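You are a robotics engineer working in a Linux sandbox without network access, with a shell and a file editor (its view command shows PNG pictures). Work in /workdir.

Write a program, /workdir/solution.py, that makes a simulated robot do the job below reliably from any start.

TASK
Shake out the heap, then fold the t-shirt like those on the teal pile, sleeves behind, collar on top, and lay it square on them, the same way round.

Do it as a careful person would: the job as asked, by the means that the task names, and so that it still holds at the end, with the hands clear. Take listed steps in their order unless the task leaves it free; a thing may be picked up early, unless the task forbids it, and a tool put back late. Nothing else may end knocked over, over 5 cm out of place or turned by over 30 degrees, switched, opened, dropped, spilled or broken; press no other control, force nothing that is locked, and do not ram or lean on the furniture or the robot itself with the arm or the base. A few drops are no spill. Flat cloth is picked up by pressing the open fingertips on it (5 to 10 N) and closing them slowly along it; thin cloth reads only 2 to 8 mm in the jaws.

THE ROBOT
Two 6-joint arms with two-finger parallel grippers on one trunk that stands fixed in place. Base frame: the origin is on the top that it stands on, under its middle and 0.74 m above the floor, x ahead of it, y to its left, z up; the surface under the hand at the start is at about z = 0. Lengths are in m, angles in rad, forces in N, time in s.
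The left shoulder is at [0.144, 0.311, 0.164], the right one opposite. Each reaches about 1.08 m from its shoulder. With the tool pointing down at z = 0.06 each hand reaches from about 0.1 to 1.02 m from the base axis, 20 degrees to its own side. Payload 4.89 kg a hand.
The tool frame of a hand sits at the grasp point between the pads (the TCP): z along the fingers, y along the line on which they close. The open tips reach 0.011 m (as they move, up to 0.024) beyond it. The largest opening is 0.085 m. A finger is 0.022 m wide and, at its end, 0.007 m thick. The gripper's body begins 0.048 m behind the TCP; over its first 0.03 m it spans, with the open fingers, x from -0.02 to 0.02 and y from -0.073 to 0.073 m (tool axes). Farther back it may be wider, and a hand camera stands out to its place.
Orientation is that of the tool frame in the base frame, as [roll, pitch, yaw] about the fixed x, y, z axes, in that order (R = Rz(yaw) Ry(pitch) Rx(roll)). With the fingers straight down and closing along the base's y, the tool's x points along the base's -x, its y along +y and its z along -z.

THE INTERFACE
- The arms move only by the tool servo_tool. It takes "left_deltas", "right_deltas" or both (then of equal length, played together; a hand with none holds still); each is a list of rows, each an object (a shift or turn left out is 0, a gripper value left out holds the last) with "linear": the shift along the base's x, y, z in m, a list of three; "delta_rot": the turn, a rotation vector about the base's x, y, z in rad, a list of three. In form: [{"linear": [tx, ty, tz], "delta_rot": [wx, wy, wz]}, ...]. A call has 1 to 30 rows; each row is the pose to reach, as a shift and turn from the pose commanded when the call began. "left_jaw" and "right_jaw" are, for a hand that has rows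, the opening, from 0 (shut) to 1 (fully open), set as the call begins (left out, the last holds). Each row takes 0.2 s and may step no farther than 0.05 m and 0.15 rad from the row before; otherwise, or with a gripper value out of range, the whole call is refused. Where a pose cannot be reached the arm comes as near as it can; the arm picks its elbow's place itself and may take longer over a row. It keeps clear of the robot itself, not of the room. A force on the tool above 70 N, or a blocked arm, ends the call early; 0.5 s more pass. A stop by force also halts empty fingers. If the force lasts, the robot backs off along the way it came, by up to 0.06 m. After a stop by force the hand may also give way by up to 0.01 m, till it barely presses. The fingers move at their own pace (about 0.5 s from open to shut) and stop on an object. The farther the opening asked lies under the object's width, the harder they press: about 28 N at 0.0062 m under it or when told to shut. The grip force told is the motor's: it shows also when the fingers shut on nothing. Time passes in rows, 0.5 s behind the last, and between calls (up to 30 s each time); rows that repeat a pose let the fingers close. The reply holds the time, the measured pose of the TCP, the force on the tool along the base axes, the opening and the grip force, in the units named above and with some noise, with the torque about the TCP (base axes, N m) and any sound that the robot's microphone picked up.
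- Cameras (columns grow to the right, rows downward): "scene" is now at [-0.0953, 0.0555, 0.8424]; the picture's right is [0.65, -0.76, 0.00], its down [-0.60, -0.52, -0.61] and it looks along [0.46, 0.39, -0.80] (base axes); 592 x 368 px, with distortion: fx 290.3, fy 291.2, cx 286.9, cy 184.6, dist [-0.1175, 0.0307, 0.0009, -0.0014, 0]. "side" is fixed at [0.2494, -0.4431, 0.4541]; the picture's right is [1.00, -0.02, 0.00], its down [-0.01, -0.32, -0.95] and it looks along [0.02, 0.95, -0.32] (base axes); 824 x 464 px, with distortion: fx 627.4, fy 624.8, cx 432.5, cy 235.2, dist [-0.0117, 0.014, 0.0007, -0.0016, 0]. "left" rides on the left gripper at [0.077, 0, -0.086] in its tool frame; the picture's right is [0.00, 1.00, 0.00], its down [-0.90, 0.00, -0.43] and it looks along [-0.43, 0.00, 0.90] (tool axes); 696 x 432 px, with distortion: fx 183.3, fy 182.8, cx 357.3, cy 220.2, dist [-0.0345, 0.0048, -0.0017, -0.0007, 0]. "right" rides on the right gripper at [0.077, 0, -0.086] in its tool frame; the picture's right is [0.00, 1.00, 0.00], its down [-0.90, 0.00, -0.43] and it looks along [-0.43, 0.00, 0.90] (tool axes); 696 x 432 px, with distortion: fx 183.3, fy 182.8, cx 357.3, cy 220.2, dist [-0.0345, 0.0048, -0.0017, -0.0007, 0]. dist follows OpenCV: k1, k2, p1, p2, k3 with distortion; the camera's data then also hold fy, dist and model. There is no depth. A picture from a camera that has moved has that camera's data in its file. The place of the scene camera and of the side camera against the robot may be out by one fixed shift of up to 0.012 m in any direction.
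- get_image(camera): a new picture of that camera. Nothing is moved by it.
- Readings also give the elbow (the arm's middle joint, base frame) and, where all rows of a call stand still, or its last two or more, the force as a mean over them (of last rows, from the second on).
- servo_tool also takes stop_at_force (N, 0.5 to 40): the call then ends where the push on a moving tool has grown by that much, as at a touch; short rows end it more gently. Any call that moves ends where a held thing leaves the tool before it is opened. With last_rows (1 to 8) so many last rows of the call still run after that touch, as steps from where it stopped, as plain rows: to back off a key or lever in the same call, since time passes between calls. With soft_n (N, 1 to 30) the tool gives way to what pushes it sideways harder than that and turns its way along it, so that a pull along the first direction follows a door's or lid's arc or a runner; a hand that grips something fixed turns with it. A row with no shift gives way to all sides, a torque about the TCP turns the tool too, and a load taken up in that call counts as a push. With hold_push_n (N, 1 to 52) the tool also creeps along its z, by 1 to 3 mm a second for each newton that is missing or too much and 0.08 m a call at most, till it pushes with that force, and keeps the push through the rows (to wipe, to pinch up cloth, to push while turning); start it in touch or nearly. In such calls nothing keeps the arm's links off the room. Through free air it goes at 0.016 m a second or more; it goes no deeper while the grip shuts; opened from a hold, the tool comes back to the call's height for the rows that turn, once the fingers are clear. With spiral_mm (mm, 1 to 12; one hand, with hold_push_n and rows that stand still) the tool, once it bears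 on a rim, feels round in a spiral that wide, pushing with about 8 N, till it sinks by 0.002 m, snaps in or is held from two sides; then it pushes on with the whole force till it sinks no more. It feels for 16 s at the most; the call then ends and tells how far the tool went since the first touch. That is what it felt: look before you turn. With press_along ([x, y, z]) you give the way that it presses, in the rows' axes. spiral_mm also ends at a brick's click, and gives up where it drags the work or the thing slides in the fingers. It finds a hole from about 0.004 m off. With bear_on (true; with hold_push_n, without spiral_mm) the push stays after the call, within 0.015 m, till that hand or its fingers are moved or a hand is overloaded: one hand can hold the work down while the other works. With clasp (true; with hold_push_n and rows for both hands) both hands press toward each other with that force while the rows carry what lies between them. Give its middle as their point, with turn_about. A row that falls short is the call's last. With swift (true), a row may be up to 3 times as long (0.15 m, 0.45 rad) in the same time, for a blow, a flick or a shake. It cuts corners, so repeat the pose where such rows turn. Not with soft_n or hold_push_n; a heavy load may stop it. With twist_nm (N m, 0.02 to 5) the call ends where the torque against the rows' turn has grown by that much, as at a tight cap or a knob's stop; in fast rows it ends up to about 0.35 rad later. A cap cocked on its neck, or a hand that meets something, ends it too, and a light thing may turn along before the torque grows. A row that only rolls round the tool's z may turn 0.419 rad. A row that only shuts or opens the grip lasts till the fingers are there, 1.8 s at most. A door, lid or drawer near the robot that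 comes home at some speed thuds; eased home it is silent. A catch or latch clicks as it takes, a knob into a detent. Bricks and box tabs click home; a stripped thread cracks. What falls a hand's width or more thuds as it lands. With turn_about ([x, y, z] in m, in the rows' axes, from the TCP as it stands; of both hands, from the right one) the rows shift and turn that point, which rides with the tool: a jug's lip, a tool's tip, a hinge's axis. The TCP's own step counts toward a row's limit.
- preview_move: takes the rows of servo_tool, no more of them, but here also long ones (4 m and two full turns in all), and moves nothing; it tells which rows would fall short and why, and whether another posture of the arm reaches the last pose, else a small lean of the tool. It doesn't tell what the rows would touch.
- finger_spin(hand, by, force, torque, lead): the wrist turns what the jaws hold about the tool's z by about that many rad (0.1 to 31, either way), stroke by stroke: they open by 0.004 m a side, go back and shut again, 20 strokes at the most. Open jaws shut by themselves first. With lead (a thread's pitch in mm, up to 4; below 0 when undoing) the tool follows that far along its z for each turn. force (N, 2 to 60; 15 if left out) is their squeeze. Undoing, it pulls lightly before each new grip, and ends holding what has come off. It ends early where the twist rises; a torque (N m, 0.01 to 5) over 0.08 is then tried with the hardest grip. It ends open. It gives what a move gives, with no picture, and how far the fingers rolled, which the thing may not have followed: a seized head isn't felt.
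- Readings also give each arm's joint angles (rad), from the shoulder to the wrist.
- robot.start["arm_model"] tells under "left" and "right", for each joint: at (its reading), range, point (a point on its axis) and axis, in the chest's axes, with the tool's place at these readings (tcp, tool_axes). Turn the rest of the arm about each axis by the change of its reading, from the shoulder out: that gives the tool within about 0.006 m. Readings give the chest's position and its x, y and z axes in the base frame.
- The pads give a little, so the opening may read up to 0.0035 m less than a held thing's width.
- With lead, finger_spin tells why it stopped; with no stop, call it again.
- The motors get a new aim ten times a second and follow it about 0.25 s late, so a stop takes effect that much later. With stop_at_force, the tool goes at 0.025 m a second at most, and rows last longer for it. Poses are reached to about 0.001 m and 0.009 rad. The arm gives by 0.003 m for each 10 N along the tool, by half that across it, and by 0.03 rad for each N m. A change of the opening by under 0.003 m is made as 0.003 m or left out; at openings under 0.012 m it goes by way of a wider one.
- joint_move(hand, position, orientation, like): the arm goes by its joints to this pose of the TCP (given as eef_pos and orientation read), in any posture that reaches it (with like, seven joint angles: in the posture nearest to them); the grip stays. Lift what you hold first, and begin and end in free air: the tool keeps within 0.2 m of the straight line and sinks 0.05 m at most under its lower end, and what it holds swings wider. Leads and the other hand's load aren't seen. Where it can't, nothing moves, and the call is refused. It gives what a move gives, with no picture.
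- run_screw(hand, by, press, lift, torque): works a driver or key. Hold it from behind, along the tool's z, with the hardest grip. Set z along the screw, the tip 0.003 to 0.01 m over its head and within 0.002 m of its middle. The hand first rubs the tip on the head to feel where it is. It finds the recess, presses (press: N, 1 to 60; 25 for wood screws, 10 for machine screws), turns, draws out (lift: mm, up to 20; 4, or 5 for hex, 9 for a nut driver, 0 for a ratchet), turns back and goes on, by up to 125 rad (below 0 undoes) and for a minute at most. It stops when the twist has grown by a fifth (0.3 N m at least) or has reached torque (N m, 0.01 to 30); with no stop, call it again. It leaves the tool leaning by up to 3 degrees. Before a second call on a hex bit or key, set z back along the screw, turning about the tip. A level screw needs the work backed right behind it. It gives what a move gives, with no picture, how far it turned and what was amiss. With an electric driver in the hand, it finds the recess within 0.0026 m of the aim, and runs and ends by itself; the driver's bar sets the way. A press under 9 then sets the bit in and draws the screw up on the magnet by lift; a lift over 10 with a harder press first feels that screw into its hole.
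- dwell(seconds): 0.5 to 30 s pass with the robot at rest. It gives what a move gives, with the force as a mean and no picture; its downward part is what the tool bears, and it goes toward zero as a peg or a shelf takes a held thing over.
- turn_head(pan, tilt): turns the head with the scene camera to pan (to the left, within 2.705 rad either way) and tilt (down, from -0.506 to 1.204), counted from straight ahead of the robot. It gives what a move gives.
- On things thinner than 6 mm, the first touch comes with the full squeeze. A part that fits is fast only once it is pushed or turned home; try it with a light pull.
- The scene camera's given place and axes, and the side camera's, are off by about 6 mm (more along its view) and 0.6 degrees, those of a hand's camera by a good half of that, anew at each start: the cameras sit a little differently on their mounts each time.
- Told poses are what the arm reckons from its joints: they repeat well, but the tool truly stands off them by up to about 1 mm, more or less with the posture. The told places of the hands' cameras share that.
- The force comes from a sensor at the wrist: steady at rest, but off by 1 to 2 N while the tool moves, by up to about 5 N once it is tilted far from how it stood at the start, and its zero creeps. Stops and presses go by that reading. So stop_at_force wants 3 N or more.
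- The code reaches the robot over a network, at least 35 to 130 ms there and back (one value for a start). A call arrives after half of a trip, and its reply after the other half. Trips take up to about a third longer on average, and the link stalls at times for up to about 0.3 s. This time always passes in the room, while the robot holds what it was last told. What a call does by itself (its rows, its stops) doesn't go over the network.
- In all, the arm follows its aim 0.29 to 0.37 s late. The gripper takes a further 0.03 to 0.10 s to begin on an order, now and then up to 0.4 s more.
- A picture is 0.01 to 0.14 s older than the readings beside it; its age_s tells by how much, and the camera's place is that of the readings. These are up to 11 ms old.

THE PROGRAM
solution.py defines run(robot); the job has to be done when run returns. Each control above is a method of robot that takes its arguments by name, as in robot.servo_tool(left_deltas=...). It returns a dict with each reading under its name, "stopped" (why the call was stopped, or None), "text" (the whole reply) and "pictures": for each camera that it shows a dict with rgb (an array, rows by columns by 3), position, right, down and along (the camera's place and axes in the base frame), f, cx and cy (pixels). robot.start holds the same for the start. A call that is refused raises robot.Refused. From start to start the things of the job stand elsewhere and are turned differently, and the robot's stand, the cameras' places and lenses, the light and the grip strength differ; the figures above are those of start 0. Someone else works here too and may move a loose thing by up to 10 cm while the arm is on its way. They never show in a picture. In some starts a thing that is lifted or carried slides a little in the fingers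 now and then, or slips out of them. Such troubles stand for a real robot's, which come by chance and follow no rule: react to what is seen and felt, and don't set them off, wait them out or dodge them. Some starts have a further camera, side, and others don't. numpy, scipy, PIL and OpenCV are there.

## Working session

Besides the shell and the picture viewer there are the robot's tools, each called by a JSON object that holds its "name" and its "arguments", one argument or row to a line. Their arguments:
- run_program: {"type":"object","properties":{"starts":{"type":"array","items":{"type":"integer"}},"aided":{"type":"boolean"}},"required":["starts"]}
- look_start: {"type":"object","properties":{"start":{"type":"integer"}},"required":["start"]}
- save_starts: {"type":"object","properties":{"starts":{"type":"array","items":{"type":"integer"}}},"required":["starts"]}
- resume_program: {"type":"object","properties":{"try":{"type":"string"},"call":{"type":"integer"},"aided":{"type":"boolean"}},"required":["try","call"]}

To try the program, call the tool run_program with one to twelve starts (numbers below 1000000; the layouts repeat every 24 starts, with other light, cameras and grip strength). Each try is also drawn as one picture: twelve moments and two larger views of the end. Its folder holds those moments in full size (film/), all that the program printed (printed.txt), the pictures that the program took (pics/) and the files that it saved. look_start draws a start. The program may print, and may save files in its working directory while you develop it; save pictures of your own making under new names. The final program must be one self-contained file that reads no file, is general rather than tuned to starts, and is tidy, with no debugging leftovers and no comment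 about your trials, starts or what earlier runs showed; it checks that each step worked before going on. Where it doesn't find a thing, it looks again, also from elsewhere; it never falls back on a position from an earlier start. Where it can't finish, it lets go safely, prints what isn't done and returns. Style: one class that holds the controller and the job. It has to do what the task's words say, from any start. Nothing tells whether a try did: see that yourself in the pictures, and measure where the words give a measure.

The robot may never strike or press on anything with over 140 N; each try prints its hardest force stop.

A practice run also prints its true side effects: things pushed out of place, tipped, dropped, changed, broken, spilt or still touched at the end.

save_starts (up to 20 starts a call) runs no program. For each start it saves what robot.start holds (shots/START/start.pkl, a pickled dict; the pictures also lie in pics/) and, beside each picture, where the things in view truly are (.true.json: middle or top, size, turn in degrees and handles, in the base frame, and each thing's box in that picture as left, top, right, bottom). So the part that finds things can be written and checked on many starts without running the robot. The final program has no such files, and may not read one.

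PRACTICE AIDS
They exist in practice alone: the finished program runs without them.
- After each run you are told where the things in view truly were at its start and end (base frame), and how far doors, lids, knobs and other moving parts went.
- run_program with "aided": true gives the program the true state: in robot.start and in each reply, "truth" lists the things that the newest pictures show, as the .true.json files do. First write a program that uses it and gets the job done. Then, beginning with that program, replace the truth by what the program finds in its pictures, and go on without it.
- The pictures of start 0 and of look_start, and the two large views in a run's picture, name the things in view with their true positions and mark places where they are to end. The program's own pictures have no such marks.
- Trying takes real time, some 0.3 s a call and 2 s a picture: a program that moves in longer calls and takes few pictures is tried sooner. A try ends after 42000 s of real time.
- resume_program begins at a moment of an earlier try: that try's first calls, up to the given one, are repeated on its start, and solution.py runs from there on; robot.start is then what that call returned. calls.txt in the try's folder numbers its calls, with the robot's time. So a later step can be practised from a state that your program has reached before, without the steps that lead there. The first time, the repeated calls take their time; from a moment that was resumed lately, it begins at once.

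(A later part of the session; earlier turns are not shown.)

View /workdir/view/a.png

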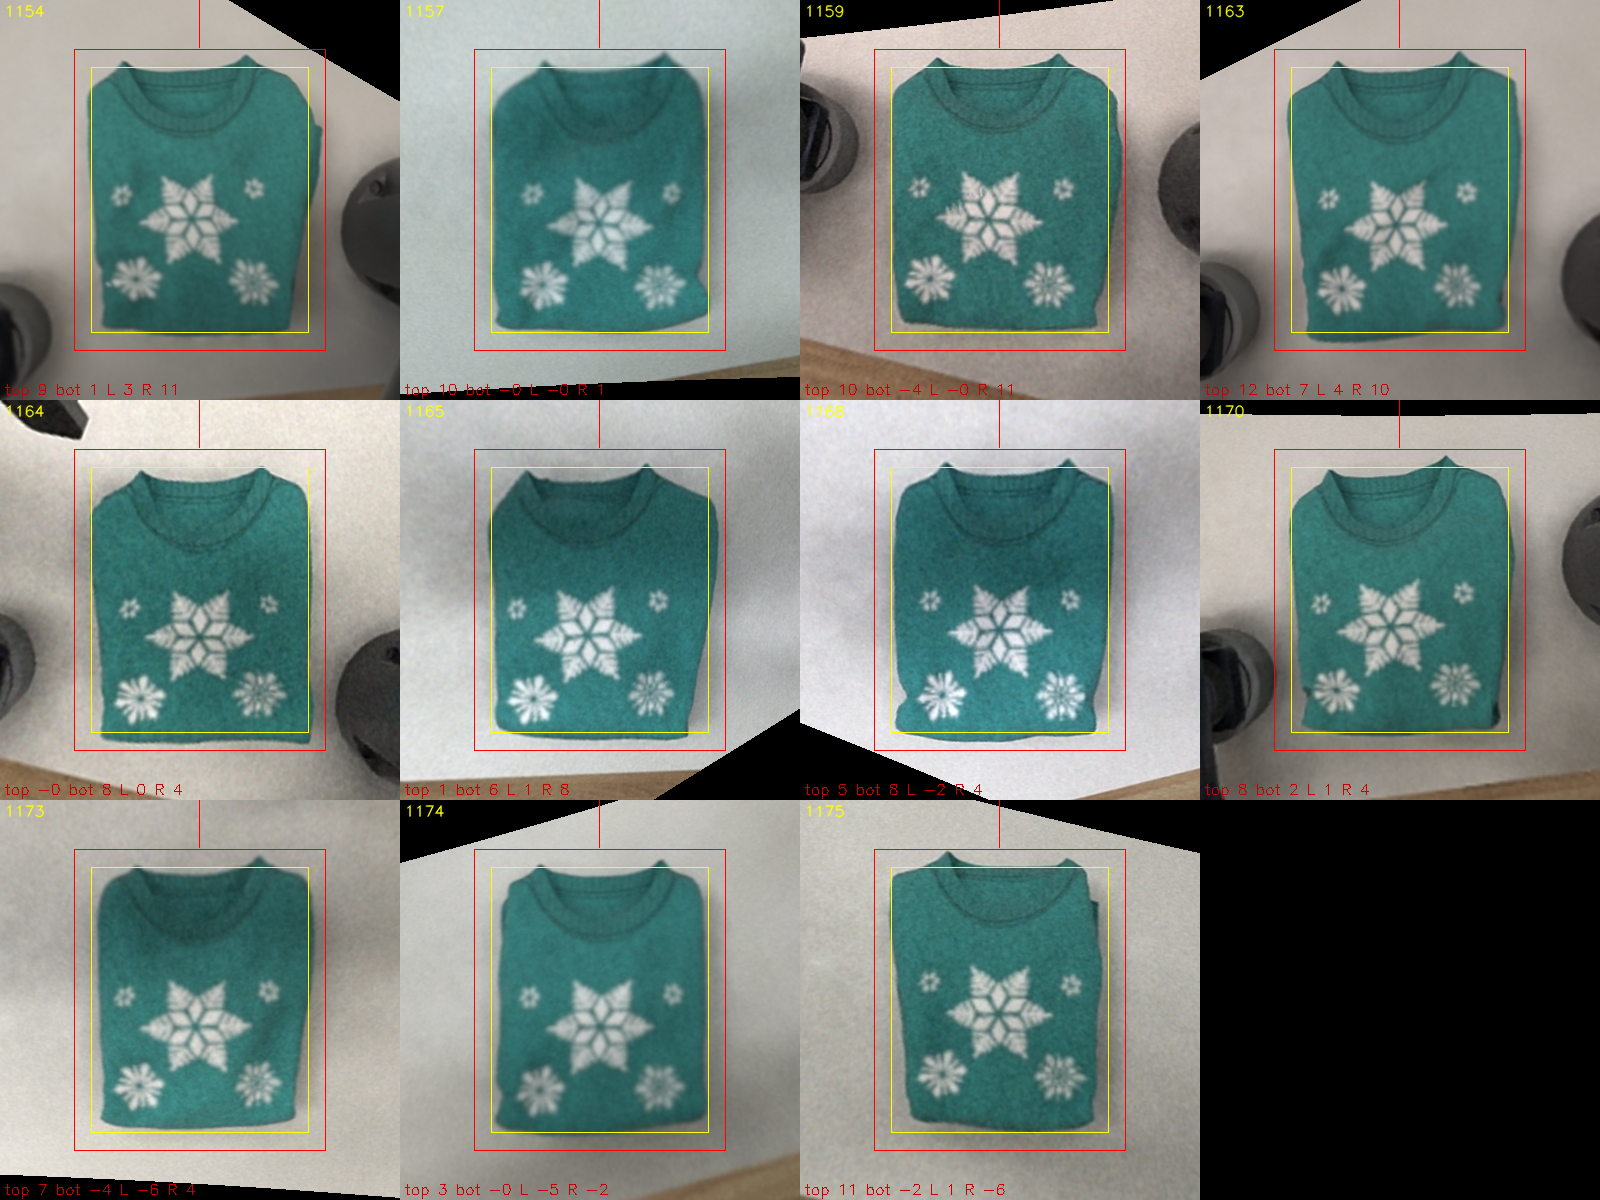

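View /workdir/view/b.png

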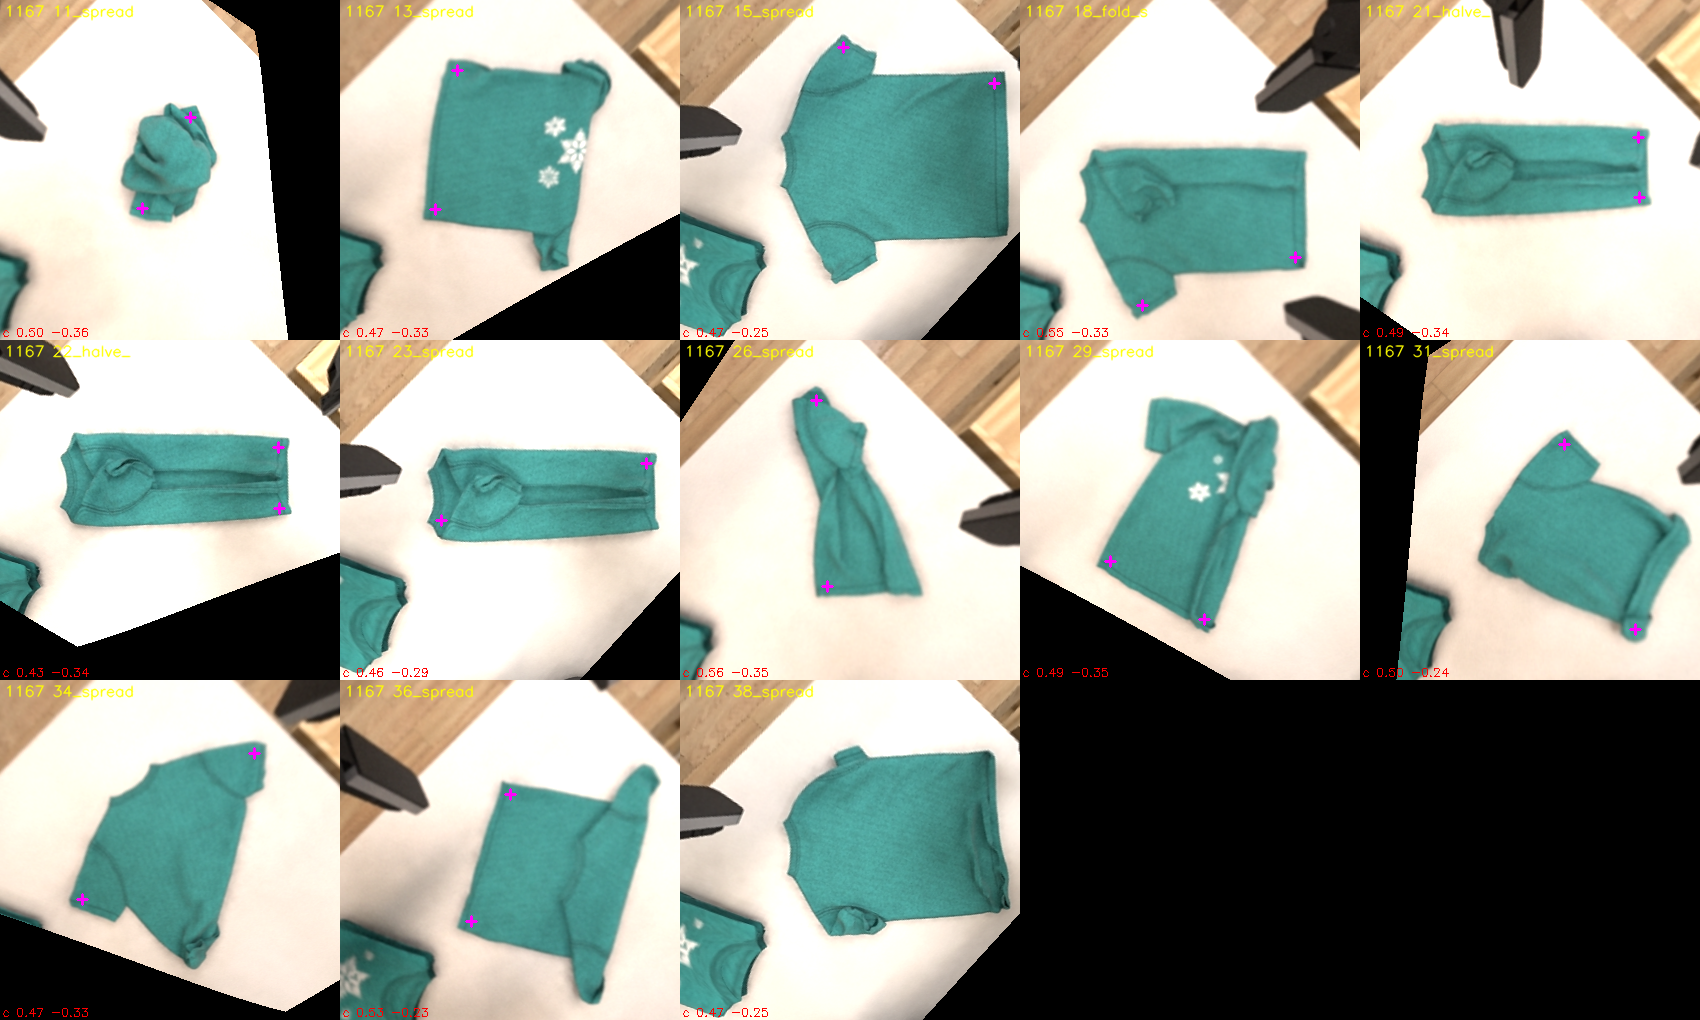

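```bash
cd /workdir && wc src/*.py && cat src/a_model.py && cat src/d_plan.py
```

```text
  194  1630 11459 src/a_model.py
  373  2787 22859 src/b_see.py
  228  1641 14583 src/c_move.py
  265  2326 17824 src/d_plan.py
  253  1518 13782 src/e_job.py
  106   853  7126 src/z_dev.py
    4    12    81 src/zz_var.py
 1423 10767 87714 total
"""Shakes out a t-shirt, folds it like those on the pile and lays it square on them."""
from contextlib import suppress
from functools import partial

import cv2
import numpy as np
from scipy import ndimage, optimize, stats
from scipy.spatial.distance import cdist
from scipy.spatial.transform import Rotation

HANDS = ("left", "right")
OTHER = {"left": "right", "right": "left"}
SIDE = {"left": 1.0, "right": -1.0}
SHOULDER = np.array([0.06, 0.42, 0.164])    # where the left arm's first two axes meet
HOME = {hand: np.array([0.42, 0.45 * SIDE[hand], 0.4, 0, 0, 0]) for hand in HANDS}
TIP = 0.024                                 # from the TCP to the shut fingertips
HOVER = np.array([0, 0, 0.085, 0, 0, 0])    # from a pinch to the pose that it is approached from
CELL = 0.002                                # grid of the plan views
WIDTH = 0.315                               # the shirt's body lying flat
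PRINTED = 0.0007                            # area of print that tells the shirt's front from its back
PATIENCE = 1500                             # time after which the shirt is not spread out anew
PACKET = 0.03                               # thickness of the folded shirt
INSET = 0.019                               # from an edge of the cloth to its pinch
TOUCH = -0.002                              # height of the tips' pose where open fingers bear on cloth
FOOTINGS = (((0.06, 0.42), 0.075), ((0.06, -0.42), 0.075), ((0.0, 0.0), 0.06))  # the robot on the table
BEND = np.array([0.012, 0.005])             # cloth that a side fold takes up at the sleeve and at the hem
NARROWER = np.array([0.003, 0.027])         # than the pile there: folds spring open, and the hem must lie hidden
DRAG = 0.017                                # about how far shutting fingers draw the shirt toward them
SKEW = 0.012                                # turn of a laid packet toward the side that was folded first
SWERVE = 0.08                               # turn of a held packet for each rad that one hand leans ahead of the other

# Half of the flat shirt's outline, as (distance from the collar, distance from the centre line).
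PATTERN = np.array([(0.008, 0), (0, 0.047), (0.115, 0.255), (0.185, 0.205), (0.175, 0.157), (0.44, 0.157), (0.44, 0)])

# How the shirt hangs from two hands, as (distance between them when it is taut, length that hangs down).
BY_CUFFS, BY_HEM, BY_SHOULDERS = (0.39, 0.34), (0.27, 0.44), (0.11, 0.44)

# Ways up and down for hanging cloth, as (distance along the way, height).
LIFT_BY_HEM = ((0, TOUCH), (0.05, 0.16), (0.11, 0.33), (0.15, 0.49))
LIFT_BY_FOLD = ((0, TOUCH), (0.035, 0.08), (0.1, 0.16), (0.17, 0.245), (0.18, 0.32))
LAY_BY_HEM = ((-0.47, 0.49), (-0.47, 0.43), (-0.33, 0.27), (-0.235, 0.185), (-0.14, 0.10), (-0.04, 0.03), (0, 0.012))
LAY_BY_FOLD = ((-0.223, 0.28), (-0.218, 0.215), (-0.166, 0.158), (-0.1, 0.099), (-0.042, 0.061), (0, 0.04))

# Spots of the print on a folded shirt, from its middle toward the collar and to the left.
PRINT_SPOTS = np.array([(-0.03, 0), (-0.075, 0.045), (-0.075, -0.045), (-0.01, 0.045), (-0.01, -0.045)])


class ShirtFolder:
    """A hand's pose is [x, y, z, yaw, lean_x, lean_y]: the place of its fingertips, its turn
    about the vertical, and the direction and angle in which the wrist leans over."""

    def __init__(self, robot):
        self.robot = robot
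        self.state = robot.start
        self.table = None
        self.pile = None
        self.mounts = {}
        self.place = None       # where the shirt is folded, as (middle, heading of its hem)
        self.shirt = None       # where it should lie now, in the same form
        self.paths = None       # of the hands, while they hold cloth
        self.held = []          # where they last let go of it

    # ---------------------------------------------------------------- geometry

    @staticmethod
    def unit(angle):
        return np.stack([np.cos(angle), np.sin(angle)], -1)

    @staticmethod
    def angle(vector):
        return np.arctan2(vector[..., 1], vector[..., 0])

    @staticmethod
    def wrap(angle):
        return (angle + np.pi) % (2 * np.pi) - np.pi

    def axes(self, heading):
        """Rows: the direction of a heading and the direction to its left."""
        return np.stack([self.unit(heading), self.unit(heading + np.pi / 2)], -2)

    @staticmethod
    def to_segment(points, a, b):
        a, d = np.asarray(a, float), np.subtract(b, a)
        t = np.clip(((points - a) * d).sum(-1) / (d * d).sum(-1), 0, 1)
        return np.linalg.norm(points - a - t[..., None] * d, axis=-1)

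    def to_box(self, points, box):
        """Distance in plan from a box (centre, heading, size); negative inside."""
        d = np.abs((points[..., :2] - box["centre"]) @ self.axes(box["heading"]).T) - box["size"] / 2
        return np.linalg.norm(np.maximum(d, 0), axis=-1) + np.minimum(d.max(-1), 0)

    # ---------------------------------------------------------------- model of the robot

    @staticmethod
    def frame(poses):
        """TCP and tool axes (as columns) of poses."""
        flat = poses.reshape(-1, 6)
        c, s, o = np.cos(flat[:, 3]), np.sin(flat[:, 3]), np.zeros(len(flat))
        upright = np.stack([-c, -s, o, -s, c, o, o, o, o - 1], -1).reshape(-1, 3, 3)
        lean = Rotation.from_rotvec(np.stack([-flat[:, 5], flat[:, 4], o], -1)).as_matrix()
        rot = (lean @ upright).reshape(poses.shape[:-1] + (3, 3))
        return poses[..., :3] - TIP * rot[..., 2], rot

    def pose(self, hand):
        rot = Rotation.from_euler("xyz", self.state[hand + "_orientation"]).as_matrix()
        up = -rot[:, 2]
        lean = up[:2] / np.sinc(np.arccos(min(up[2], 1.0)) / np.pi)
        upright = Rotation.from_rotvec([lean[1], -lean[0], 0]).as_matrix() @ rot
        joints = self.state[hand + "_joint angles"]
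        near = SIDE[hand] * (joints[-1] - joints[0])
        yaw = near + self.wrap(self.angle(-upright[:2, 0]) - near)
        return np.r_[self.state[hand + "_eef_pos"] + TIP * rot[:, 2], yaw, lean]

    RADII = np.array([0.062] * 2 + [0.05] * 4 + [0.062] * 3 + [0.042] * 4 + [0.045] * 8
                     + [0.032, 0.032, 0.028, 0.028, 0.025, 0.02, 0.02], "f4")

    def arm(self, hand, poses):
        """Joint angles, the wrist's distance from the base axis, and spheres that fill the arm:
        0-1 shoulder, 2-5 upper arm, 6-8 elbow, 9-12 forearm, 13-16 wrist, 17-27 hand."""
        mirror = np.array([1, SIDE[hand], 1])
        tcp, rot = self.frame(poses)
        tcp, x, y, z = tcp * mirror, rot[..., 0] * mirror, rot[..., 1] * mirror * SIDE[hand], rot[..., 2] * mirror
        wrist = tcp - 0.242 * z
        radius = np.linalg.norm((wrist - SHOULDER)[..., :2], axis=-1)
        azimuth = self.angle(wrist - SHOULDER) + np.arcsin(np.minimum(0.134 / radius, 1))
        u = np.stack([np.cos(azimuth), np.sin(azimuth), 0 * azimuth], -1)
        v = np.stack([-u[..., 1], u[..., 0], u[..., 2]], -1)
        a = np.cross(z, v)
        a /= np.maximum(np.linalg.norm(a, axis=-1, keepdims=True), 1e-6)
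        joint = wrist - 0.1 * a
        out, rise = ((joint - SHOULDER) * u).sum(-1), joint[..., 2] - SHOULDER[2]
        stretch = np.hypot(out, rise)
        q3 = np.arccos(np.clip((stretch ** 2 - 0.425 ** 2 - 0.392 ** 2) / (2 * 0.425 * 0.392), -1, 1))
        q2 = np.arctan2(out, rise) - np.arctan2(0.392 * np.sin(q3), 0.425 + 0.392 * np.cos(q3))
        q5 = np.arccos(np.clip((z * v).sum(-1), -1, 1))
        near = SIDE[hand] * poses[..., 3] - azimuth
        q6 = near + self.wrap(np.arctan2(-(a * y).sum(-1), -(a * x).sum(-1)) - near)
        upper = 0.425 * (np.sin(q2)[..., None] * u + np.cos(q2)[..., None] * [0, 0, 1])
        elbow, knuckle = SHOULDER + upper, joint + 0.134 * v
        spheres = [SHOULDER - k * v for k in (0.08, 0.145)]
        spheres += [SHOULDER + k * upper - 0.138 * v for k in (0.2, 0.4, 0.6, 0.8)]
        spheres += [elbow - k * v for k in (0.145, 0.08, 0.02)]
        spheres += [elbow + k * (knuckle - elbow) - 0.007 * v for k in (0.2, 0.4, 0.6, 0.8)]
        spheres += [knuckle - k * v for k in (-0.01, 0.06)] + [joint + k * a for k in (-0.015, 0.045)]
        spheres += [tcp - k * z for k in (0.255, 0.2, 0.15, 0.105)]
        spheres += [tcp - 0.07 * z + k * y for k in (-0.035, 0.035)]
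        spheres += [tcp - 0.097 * z + 0.078 * x + k * y for k in (-0.012, 0.012)] + [tcp - 0.1 * z - 0.05 * x]
        spheres += [tcp - 0.025 * z + k * y for k in (-0.04, 0.04)]
        joints = {"q1": -azimuth, "q2": q2, "q3": q3, "q5": q5, "q6": q6, "radius": radius, "stretch": stretch}
        return joints, np.stack(spheres, -2) * mirror

    def gap(self, first, a, second, b):
        """Least gap between the spheres a of one set and the spheres b of another."""
        p, q = first[..., a, :], second[..., b, :]
        square = (p * p).sum(-1)[..., :, None] + (q * q).sum(-1)[..., None, :] - 2 * p @ np.swapaxes(q, -1, -2)
        return (np.sqrt(np.maximum(square, 0)) - self.RADII[a, None] - self.RADII[b]).min((-1, -2))

    def slack(self, hand, poses):
        """How far poses keep from the arm's limits, the robot's body and the room; and the spheres."""
        q, s = self.arm(hand, poses)
        r, part = self.RADII, np.s_
        limits = [0.2 * (2.9 - abs(q["q1"])), 0.2 * (q["q2"] + 1.55), 0.2 * (2.76 - q["q3"]),
                  0.1 * (1.3 - abs(q["q5"] - np.pi / 2)), 0.2 * (3.0 - abs(q["q6"])),
                  q["radius"] - 0.16, 0.812 - q["stretch"],
                  *((self.to_segment(s[..., 13:, :], [0.06, y, 0], [0.06, y, 0.17]) - r[13:]).min(-1) - 0.105 for y in (0.42, -0.42)),
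                  self.gap(s, part[17:], s, part[:2]) - 0.025, self.gap(s, part[17:], s, part[2:6]) - 0.07,
                  self.gap(s, part[13:17], s, part[:6]) - 0.034,
                  (self.to_segment(s, [0.008, 0, 0], [-0.17, 0, 0.83]) - r).min(-1) - 0.035,
                  (self.to_segment(s[..., 13:, :], [-0.03, 0, 0.06], [0.03, 0, 0.06]) - r[13:]).min(-1) - 0.045,
                  (s[..., 9:26, 2] - r[9:26]).min(-1) + 0.003]
        hanging = s[..., :9, :] - poses[..., None, :3]
        hanging[..., 2] = np.maximum(hanging[..., 2], 0)
        limits.append((np.linalg.norm(hanging, axis=-1) - r[:9]).min(-1) - 0.03)
        if self.table:
            for normal, offset, wall in self.table:
                beyond = s[..., :2] @ normal + r - offset
                room = -2 * (0.028 + beyond) if wall else np.maximum(0.18 - beyond, s[..., 2] - r - 0.33)
                limits.append(room[..., 6:].min(-1))
        if self.pile:
            over = s[..., 13:26, 2] - self.pile["top"]
            beside = np.maximum(self.to_box(s[..., 13:26, :], self.pile), 0)
            limits.append((np.hypot(beside, np.maximum(over, 0)) - r[13:26]).min(-1) - 0.005)
            limits.append(np.maximum(self.to_box(poses, self.pile) - 0.04, 5 * (poses[..., 2] - self.pile["top"]) + 0.04))
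        return np.min(limits, 0), s

    def apart(self, first, second):
        """The same for the two arms against each other."""
        return np.min([self.gap(first, np.s_[:21], second, np.s_[:]) - 0.034, self.gap(first, np.s_[21:], second, np.s_[:21]) - 0.034,
                       2 * self.gap(first, np.s_[21:], second, np.s_[21:]) - 0.016], 0)

    @staticmethod
    def strain(slack):
        """Cost of a slack: small in the last 2.5 cm, steep beyond the limit."""
        return 0.5 * np.clip(1 - slack / 0.025, 0, 1) ** 2 + np.where(slack < 0, 3 - 400 * slack, 0)

    # ---------------------------------------------------------------- planning two-handed strokes

    def stroke(self, hand, tips, grips, turn=0.0, toward=0.0, tilt=0.0, roll=0.06, slide=None):
        """The ways in which a hand can pinch at the first of the tips and let go at the last.

        A grip is (heading from the pinch to the cloth's edge, cost): the fingers close along it, the
        outer one lower by roll. On the way the hand turns by turn, and should lean by tilt toward
        a heading that turns with it. A way begins above the pinch and ends drawn back, or slid
        along, and lifted."""
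        turn, tilt = (np.broadcast_to(x, len(tips)) for x in (turn, tilt))
        azimuth = self.angle(tips[0, :2] - SHOULDER[:2] * [1, SIDE[hand]]) + 0.3 * SIDE[hand]
        ways, costs, axes = [], [], []
        for outward, cost in grips:
            for yaw in outward + np.pi * np.arange(-4.5, 5):
                if abs(yaw + turn[[0, -1]] - azimuth).max() < 3.5:
                    lean = tilt[:, None] * self.unit(toward + turn) + roll * self.unit(outward + turn)
                    ways.append(np.c_[tips, yaw + turn, lean])
                    costs.append(cost + 0.03 * abs(yaw - azimuth))
                    axes.append(self.axes(outward))
        ways, axes = np.array(ways), np.array(axes)
        leans = self.ring((0.2, 0.42, 0.68, 0.95), 8)
        poses = np.repeat(ways[:, :, None], len(leans), 2)
        poses[..., 4:] += leans
        at_pinch = np.array([(roll + more, pitch) for pitch in np.linspace(-0.625, 0.625, 11) for more in (-0.08, 0, 0.1)])
        poses[:, 0, :, 4:] = at_pinch @ axes
        poses[:, 0, :, 2] += 0.011 * abs(at_pinch[:, 1]) + 0.03 * np.maximum(abs(at_pinch[:, 0]) - 0.06, 0)
        offsets = poses[..., 4:] - ways[:, :, None, 4:]
        cost = np.r_[2.0, [0.3] * (len(tips) - 2), 2.5][:, None] * (offsets ** 2).sum(-1)
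        cost[:, 0] += np.array(costs)[:, None] + 40 * (at_pinch[:, 0] - roll) ** 2
        back = poses[:, -1:].copy()
        fingers = self.frame(back)[1][..., 2]
        back[..., :3] += -0.04 * fingers if slide is None else slide + np.arccos(-fingers[..., 2:].clip(-1)) * [0, 0, 0.016]
        ends = [0, *range(len(tips)), -1, -1]
        return self.choices(hand, np.concatenate([poses[:, :1] + 1.5 * HOVER, poses, back, back + HOVER], 1), offsets[:, ends],
                            np.pad(cost, ((0, 0), (1, 2), (0, 0))), np.r_[20, [1.5] * (len(tips) - 1), 40, 3])

    def choices(self, hand, poses, offsets, cost, stiffness):
        """Poses by way, waypoint and lean, with what each costs and what each change of lean costs."""
        slack, spheres = self.slack(hand, poses)
        square = ((offsets[:, 1:, :, None] - offsets[:, :-1, None]) ** 2).sum(-1)
        change = square * np.reshape(stiffness, (-1, 1, 1)) + 30 * np.maximum(square - 0.3, 0)
        return {"poses": poses, "spheres": spheres.astype("f4"), "cost": cost + self.strain(slack), "change": change}

    def ease(self, paths):
        """Fills paths in by short steps, leaning the hands a little more where that keeps them clear."""
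        strokes = {}
        for hand, rows in self.fill(paths, 0.045, 0.1).items():
            leans = self.ring((0.05, 0.11, 0.19, 0.3), 8)
            offsets = np.zeros((1, len(rows), 1, 1)) + leans
            cost = np.r_[100, [2] * (len(rows) - 2), 100][:, None] * (offsets ** 2).sum(-1)
            strokes[hand] = self.choices(hand, rows[:, None] + np.pad(offsets, [(0, 0)] * 3 + [(4, 0)]), offsets, cost, 60)
        return self.solve(strokes)[1]

    @staticmethod
    def cheapest(stroke):
        """What each way of a stroke costs at least, leaving the other arm out of account."""
        total = stroke["cost"][:, 0]
        for k in range(1, stroke["cost"].shape[1]):
            total = (total[:, None] + stroke["change"][:, k - 1]).min(-1) + stroke["cost"][:, k]
        return total.min(-1)

    def solve(self, strokes):
        """The best pair of paths for the strokes of both hands, and its cost."""
        left, right = strokes["left"], strokes["right"]
        bounds, best = self.cheapest(left)[:, None] + self.cheapest(right), (np.inf, None)
        for i, j in zip(*np.unravel_index(np.argsort(bounds, None)[:5], bounds.shape)):
            if bounds[i, j] > best[0] - 0.2 or (best[1] and bounds[i, j] > 40):
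                break
            cost = (left["cost"][i, :, :, None] + right["cost"][j, :, None]
                    + self.strain(self.apart(left["spheres"][i, :, :, None], right["spheres"][j, :, None])))
            for k in range(1, len(cost)):
                moved = (cost[k - 1] + left["change"][i, k - 1, :, :, None]).min(1)
                cost[k] += (moved[:, None] + right["change"][j, k - 1]).min(2)
            if cost[-1].min() < best[0]:
                run = [np.unravel_index(cost[-1].argmin(), cost[-1].shape)]
                for k in range(len(cost) - 2, -1, -1):
                    total = cost[k] + left["change"][i, k, run[0][0], :, None] + right["change"][j, k, run[0][1]]
                    run.insert(0, np.unravel_index(total.argmin(), total.shape))
                points, run = np.arange(len(cost)), np.array(run)
                best = (cost[-1].min(), {"left": left["poses"][i, points, run[:, 0]], "right": right["poses"][j, points, run[:, 1]]})
        return best

    def either_way(self, points, plan):
        """The better plan of the two ways in which the hands can share two points."""
        line = (points[0] - points[1]) / np.linalg.norm(points[0] - points[1])
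        shares = [share for share, sign in (((0, 1), 1), ((1, 0), -1)) if sign * line[1] > -0.55]
        return min((plan(dict(zip(HANDS, share))) for share in shares), key=lambda found: found[0])

    def route(self, points, body, lift, end, heading, half, lay):
        """Lifts two points toward the body of the cloth, carries them and lays them at an end.

        Gives for each point its tips and its side of the heading, and the turn, and the cost
        of the hanging cloth coming near the robot."""
        line = points[0] - points[1]
        side = np.sign(line @ self.unit(heading[0] + np.pi / 2))
        turn = self.wrap(heading[1] - self.angle(side * line) + np.pi / 2)
        up = np.array([[*(points.mean(0) + s * body), z, 0, np.linalg.norm(line) / 2] for s, z in lift])
        down = np.array([[*(end + s * self.unit(heading[1])), z, turn, 0] for s, z in lay])
        down[:, 4] = half
        count = int(np.ceil(np.linalg.norm((down[0] - up[-1]) / [0.14, 0.14, 0.14, 0.5, 0.1])))
        way = np.vstack([up, np.linspace(up[-1], down[0], max(count, 2) + 1)[1:-1], down])
        across = way[:, 4:] * self.unit(self.angle(line) + way[:, 3])
        tips = [np.c_[way[:, :2] + sign * across, way[:, 2]] for sign in (1, -1)]
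        curtain = way[None, :, :2] + np.linspace(-1.2, 1.2, 7)[:, None, None] * across
        near = np.min([np.linalg.norm(curtain - at, axis=-1) - r for at, r in FOOTINGS], (0, 1))
        return tips, way[:, 3], 20 * np.maximum(0.03 - near, 0).sum()

    def plan_shake(self, corners, level, hang, place):
        """Takes two corners, spreads them and lays the shirt at a place (middle, heading of its free end).

        The first corner comes to lie on the right of that heading."""
        points, (span, drop), heading = np.array([point for point, _ in corners]), hang, place[1] + np.pi
        spans = np.repeat([min(np.linalg.norm(points[0] - points[1]), span - 0.01, 0.31), span], (1, 5))
        lift = np.c_[[0, 0, 0], level + np.array([0.002, 0.15, drop - 0.04])]
        lay = [(-drop, drop + 0.06)] * 2 + [(-drop, drop - 0.05), (-0.22, 0.17), (-0.11, 0.105), (0, 0.04)]
        tips, turn, cost = self.route(points, np.zeros(2), lift, place[0] + 0.44 * drop * self.unit(heading),
                                      (self.angle(points[0] - points[1]) - np.pi / 2, heading), spans / 2, lay)
        total, paths = self.either_way(points, lambda share: self.solve({
            hand: self.stroke(hand, tips[k], [(corners[k][1] + a, 0.15 * abs(a)) for a in (-0.8, 0, 0.8, 1.57)], turn)
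            for hand, k in share.items()}))
        return total + cost + 0.5 * turn[-1] ** 2, paths

    def plan_hem(self, points, outward, place):
        """Takes the hem's corners and lays the shirt on its other face at a place (middle, heading of its hem)."""
        centre, heading = place
        tips, turn, cost = self.route(points, -self.unit(outward), LIFT_BY_HEM, centre + 0.17 * self.unit(heading),
                                      (outward + np.pi, heading), np.linalg.norm(points[0] - points[1]) / 2 + 0.002, LAY_BY_HEM)
        grips, slide = [(outward + a, 6 * abs(a)) for a in (-0.7, 0, 0.7)], np.r_[0.07 * self.unit(heading), -0.008]
        total, paths = self.either_way(points, lambda share: self.solve({
            hand: self.stroke(hand, tips[k], grips, turn, slide=slide) for hand, k in share.items()}))
        return total + cost + 0.5 * turn[-1] ** 2, paths

    def plan_side(self, points, middle, heading, sign, line):
        """Folds a side over the back by its sleeve and its hem, along a line that far from the middle at each."""
        normal = heading + sign * np.pi / 2
        out = self.unit(normal)
        beyond = np.maximum((points - middle) @ out - line, 0.01)
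        sweep = np.linspace(0, np.pi, 9)
        grips = [[(normal + a, 1.2 * abs(a)) for a in (-0.6, 0, 0.6)], [(normal, 0), (normal - sign * 0.6, 1.2), (normal + sign * 0.5, 3)]]

        def plan(share):
            strokes = {}
            for hand, k in share.items():
                inward = beyond[k] - (beyond[k] - BEND[k] * sweep / np.pi) * np.cos(sweep)
                tips = np.c_[points[k] - inward[:, None] * out, 0.003 + 0.75 * beyond[k] * np.sin(sweep) + 0.012 * sweep / np.pi]
                tips[0, 2] = TOUCH
                strokes[hand] = self.stroke(hand, tips, grips[k], 0.0, normal, -0.6 * sweep / np.pi)
            return self.solve(strokes)
        return self.either_way(points, plan)

    def plan_halve(self, points, heading, travel):
        """Takes the strip by its hem and turns that over, toward a heading, onto the shoulders."""
        sweep = np.linspace(0, np.pi, 9)
        way = np.c_[travel / 2 * (1 - np.cos(sweep))[:, None] * self.unit(heading),
                    TOUCH + 0.38 * travel * np.sin(sweep) + 0.032 * sweep / np.pi]
        grips = [(heading + np.pi + a, 6 * abs(a)) for a in (-0.5, 0, 0.5)]
        return self.either_way(points, lambda share: self.solve({
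            hand: self.stroke(hand, np.r_[points[k], 0] + way, grips, 0.0, heading, 0.5 * sweep / np.pi) for hand, k in share.items()}))

    def plan_stack(self, points, heading, swerves=(0,)):
        """Takes the packet at two points of its fold and lays it on the pile the other way up, its collar landing first.

        The packet swerves toward the hand that leans more toward the collar; the lay is turned against that."""
        pile, plans = self.pile, []
        ahead, left = self.axes(pile["heading"])
        end = pile["centre"] - (pile["size"][0] / 2 - 0.051) * ahead
        for swerve in swerves:
            tips, turn, cost = self.route(points, self.unit(heading), LIFT_BY_FOLD, end, (heading, pile["heading"] + np.pi - swerve),
                                          np.linalg.norm(points[0] - points[1]) / 2, np.add(LAY_BY_FOLD, [0, pile["top"]]))
            total, paths = self.either_way(points, lambda share: self.solve({
                hand: self.stroke(hand, tips[k], [(heading + np.pi, 0)], turn, roll=0.15) for hand, k in share.items()}))
            across = paths["left"][-3] - paths["right"][-3]
            remaining = SWERVE * np.sign(across[:2] @ left) * across[4:] @ ahead + SKEW - swerve
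            plans.append((total + cost + 0.1 * turn[-1] ** 2 + 3000 * remaining ** 2 * (len(swerves) > 1), paths))
        return min(plans, key=lambda plan: plan[0])

    # ---------------------------------------------------------------- choosing places on the table

    @staticmethod
    def rim(corners):
        """Points along a line through corners and along its mirror image."""
        half = np.linspace(corners[:-1], corners[1:], 3, endpoint=False).reshape(-1, 2)
        return np.vstack([half, corners[-1:], half * [1, -1], np.multiply(corners[-1:], [1, -1])])

    def crowding(self, points, margin):
        """How far points (..., n, 2) are from having a free margin of table round them."""
        free = np.min([np.linalg.norm(points - at, axis=-1) - r for at, r in FOOTINGS]
                      + [self.to_box(points, self.pile), self.on_table(points)], 0)
        return np.maximum(margin - free, 0)

    def awkward(self, pairs):
        """A rough cost for the two hands to be at pairs of points (..., n, 2, 2)."""
        reach = np.linalg.norm(pairs[..., None, :] - SHOULDER[:2] * [[1, 1], [1, -1]], axis=-1)
        cost = (np.maximum(0.33 - reach, 0) / 0.1) ** 2 + (np.maximum(reach - 0.8, 0) / 0.12) ** 2
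        line = pairs[..., 0, :] - pairs[..., 1, :]
        slant = line[..., 1] / np.linalg.norm(line, axis=-1)
        straight = cost[..., 0, 0] + cost[..., 1, 1] + 6 * np.maximum(-slant, 0)
        return np.minimum(straight, cost[..., 0, 1] + cost[..., 1, 0] + 6 * np.maximum(slant, 0)).sum(-1)

    def best_place(self, rough, exact, good):
        """The best of all places (x, y, heading): sifted by a rough cost, decided by the exact one.

        The search goes on while a place with a good exact cost could still win; a poor winner is nudged about."""
        places = np.stack(np.meshgrid(np.arange(0.1, 0.8, 0.02), np.arange(-0.7, 0.7, 0.02),
                                      np.arange(-np.pi, np.pi, np.pi / 24)), -1).reshape(-1, 3)
        places = places[self.crowding(places[:, :2], 0.1) == 0]
        costs = np.concatenate([rough(part[:, None, :2], part[:, 2]) for part in np.array_split(places, 20)])

        def rate(place):
            cost = exact(place[:2], place[2])
            return cost + rough(place[None, None, :2], place[2:])[0], cost, tuple(place)
        found = []
        while len(found) < 6 or (len(found) < 24 and costs.min() + good < min(found)[0]):
            place = places[costs.argmin()]
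            found.append(rate(place))
            offset = np.c_[places[:, :2] - place[:2], 0.2 * self.wrap(places[:, 2] - place[2])]
            costs[np.linalg.norm(offset, axis=1) < (0.055 if found[-1][1] < 2.5 * good else 0.08)] += 100
        for best in sorted(found)[:2]:
            for nudge in np.vstack([k * np.diag([0.02, 0.02, 0.09]) for k in (1, -1, 0.5, -0.5)]):
                while min(found)[1] > 1.5 * good and (trial := rate(best[2] + nudge)) < best:
                    found.append(best := trial)
        *centre, heading = min(found)[2]
        return np.array(centre), heading

    def folding_place(self):
        """Where to lay the shirt out so that it lies clear and every fold is within reach."""
        both = np.array([[1, 1], [1, -1]])
        body = self.rim([(0.235, 0), (0.235, 0.08), (0.21, 0.16), (0.03, 0.16), (-0.16, 0.16), (-0.22, 0.05), (-0.22, 0)])
        sleeves = self.rim([(-0.04, 0.22), (-0.11, 0.26), (-0.16, 0.16)])
        hem, cuff, shoulder = (np.array(point) * both for point in ((0.205, 0.155), (-0.11, 0.255), (-0.185, 0.055)))
        pairs = np.array([hem, hem * [-1.4, 1], [cuff[0], hem[0]], [cuff[1], hem[1]], shoulder, shoulder * [-1.25, 1]])

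        def rough(centres, headings):
            axes = self.axes(headings)
            return (200 * self.crowding(centres + body @ axes, 0.035).max(-1) + 100 * self.crowding(centres + sleeves @ axes, 0.035).max(-1)
                    + 0.5 * self.awkward(centres[:, None] + pairs @ axes[:, None]) + 0.3 * self.wrap(headings - self.pile["heading"]) ** 2)

        def exact(centre, heading):
            hems, cuffs, shoulders = (centre + points @ self.axes(heading) for points in (hem, cuff, shoulder))
            parts = [self.plan_hem(hems - 0.33 * self.unit(heading), heading + np.pi, (centre, heading)),
                     *(self.plan_side(np.array([cuffs[k], hems[k]]), centre, heading, 1 - 2 * k, 0.1) for k in (0, 1)),
                     self.plan_halve(shoulders + 0.4 * self.unit(heading), heading + np.pi, 0.375),
                     self.plan_stack(shoulders + 0.173 * self.unit(heading), heading + np.pi)]
            return sum(cost for cost, _ in parts)
        return self.best_place(rough, exact, 7)

    def staging_place(self, plan, near, far, natural, then):
        """Where a plan should lay the shirt for its hem to be taken next and turned over to the heading then.

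        The hem and the other end lie near and far from the middle; the natural heading needs no turn."""
        body = self.rim([(near, 0), (near, 0.16), (0, 0.16), (-0.06, 0)])
        top = self.rim([(0.08 - far, 0.2), (-far, 0.22), (-far, 0)])
        pairs = np.array([(near - 0.03, 0.14), (-far - 0.01, 0.21), (near + 0.02, 0.21)])[:, None] * [[1, 1], [1, -1]]

        def rough(centres, headings):
            axes = self.axes(headings)
            return (300 * self.crowding(centres + body @ axes, 0.04).max(-1) + 40 * self.crowding(centres + top @ axes, 0.02).max(-1)
                    + 200 * np.maximum(0.01 - self.on_table(centres + top @ axes), 0).max(-1)
                    + 0.5 * self.awkward(centres[:, None] + pairs @ axes[:, None]) + 8 * ((centres[:, 0] - self.place[0]) ** 2).sum(-1)
                    + 1.5 * self.wrap(headings + np.pi - then) ** 2 + 4 * np.maximum(abs(self.wrap(headings - natural)) - 1.3, 0) ** 2)

        def exact(centre, heading):
            return plan((centre, heading))[0] + self.plan_hem(centre + pairs[0] @ self.axes(heading), heading, (self.place[0], then))[0]
        return self.best_place(rough, exact, 4)
```

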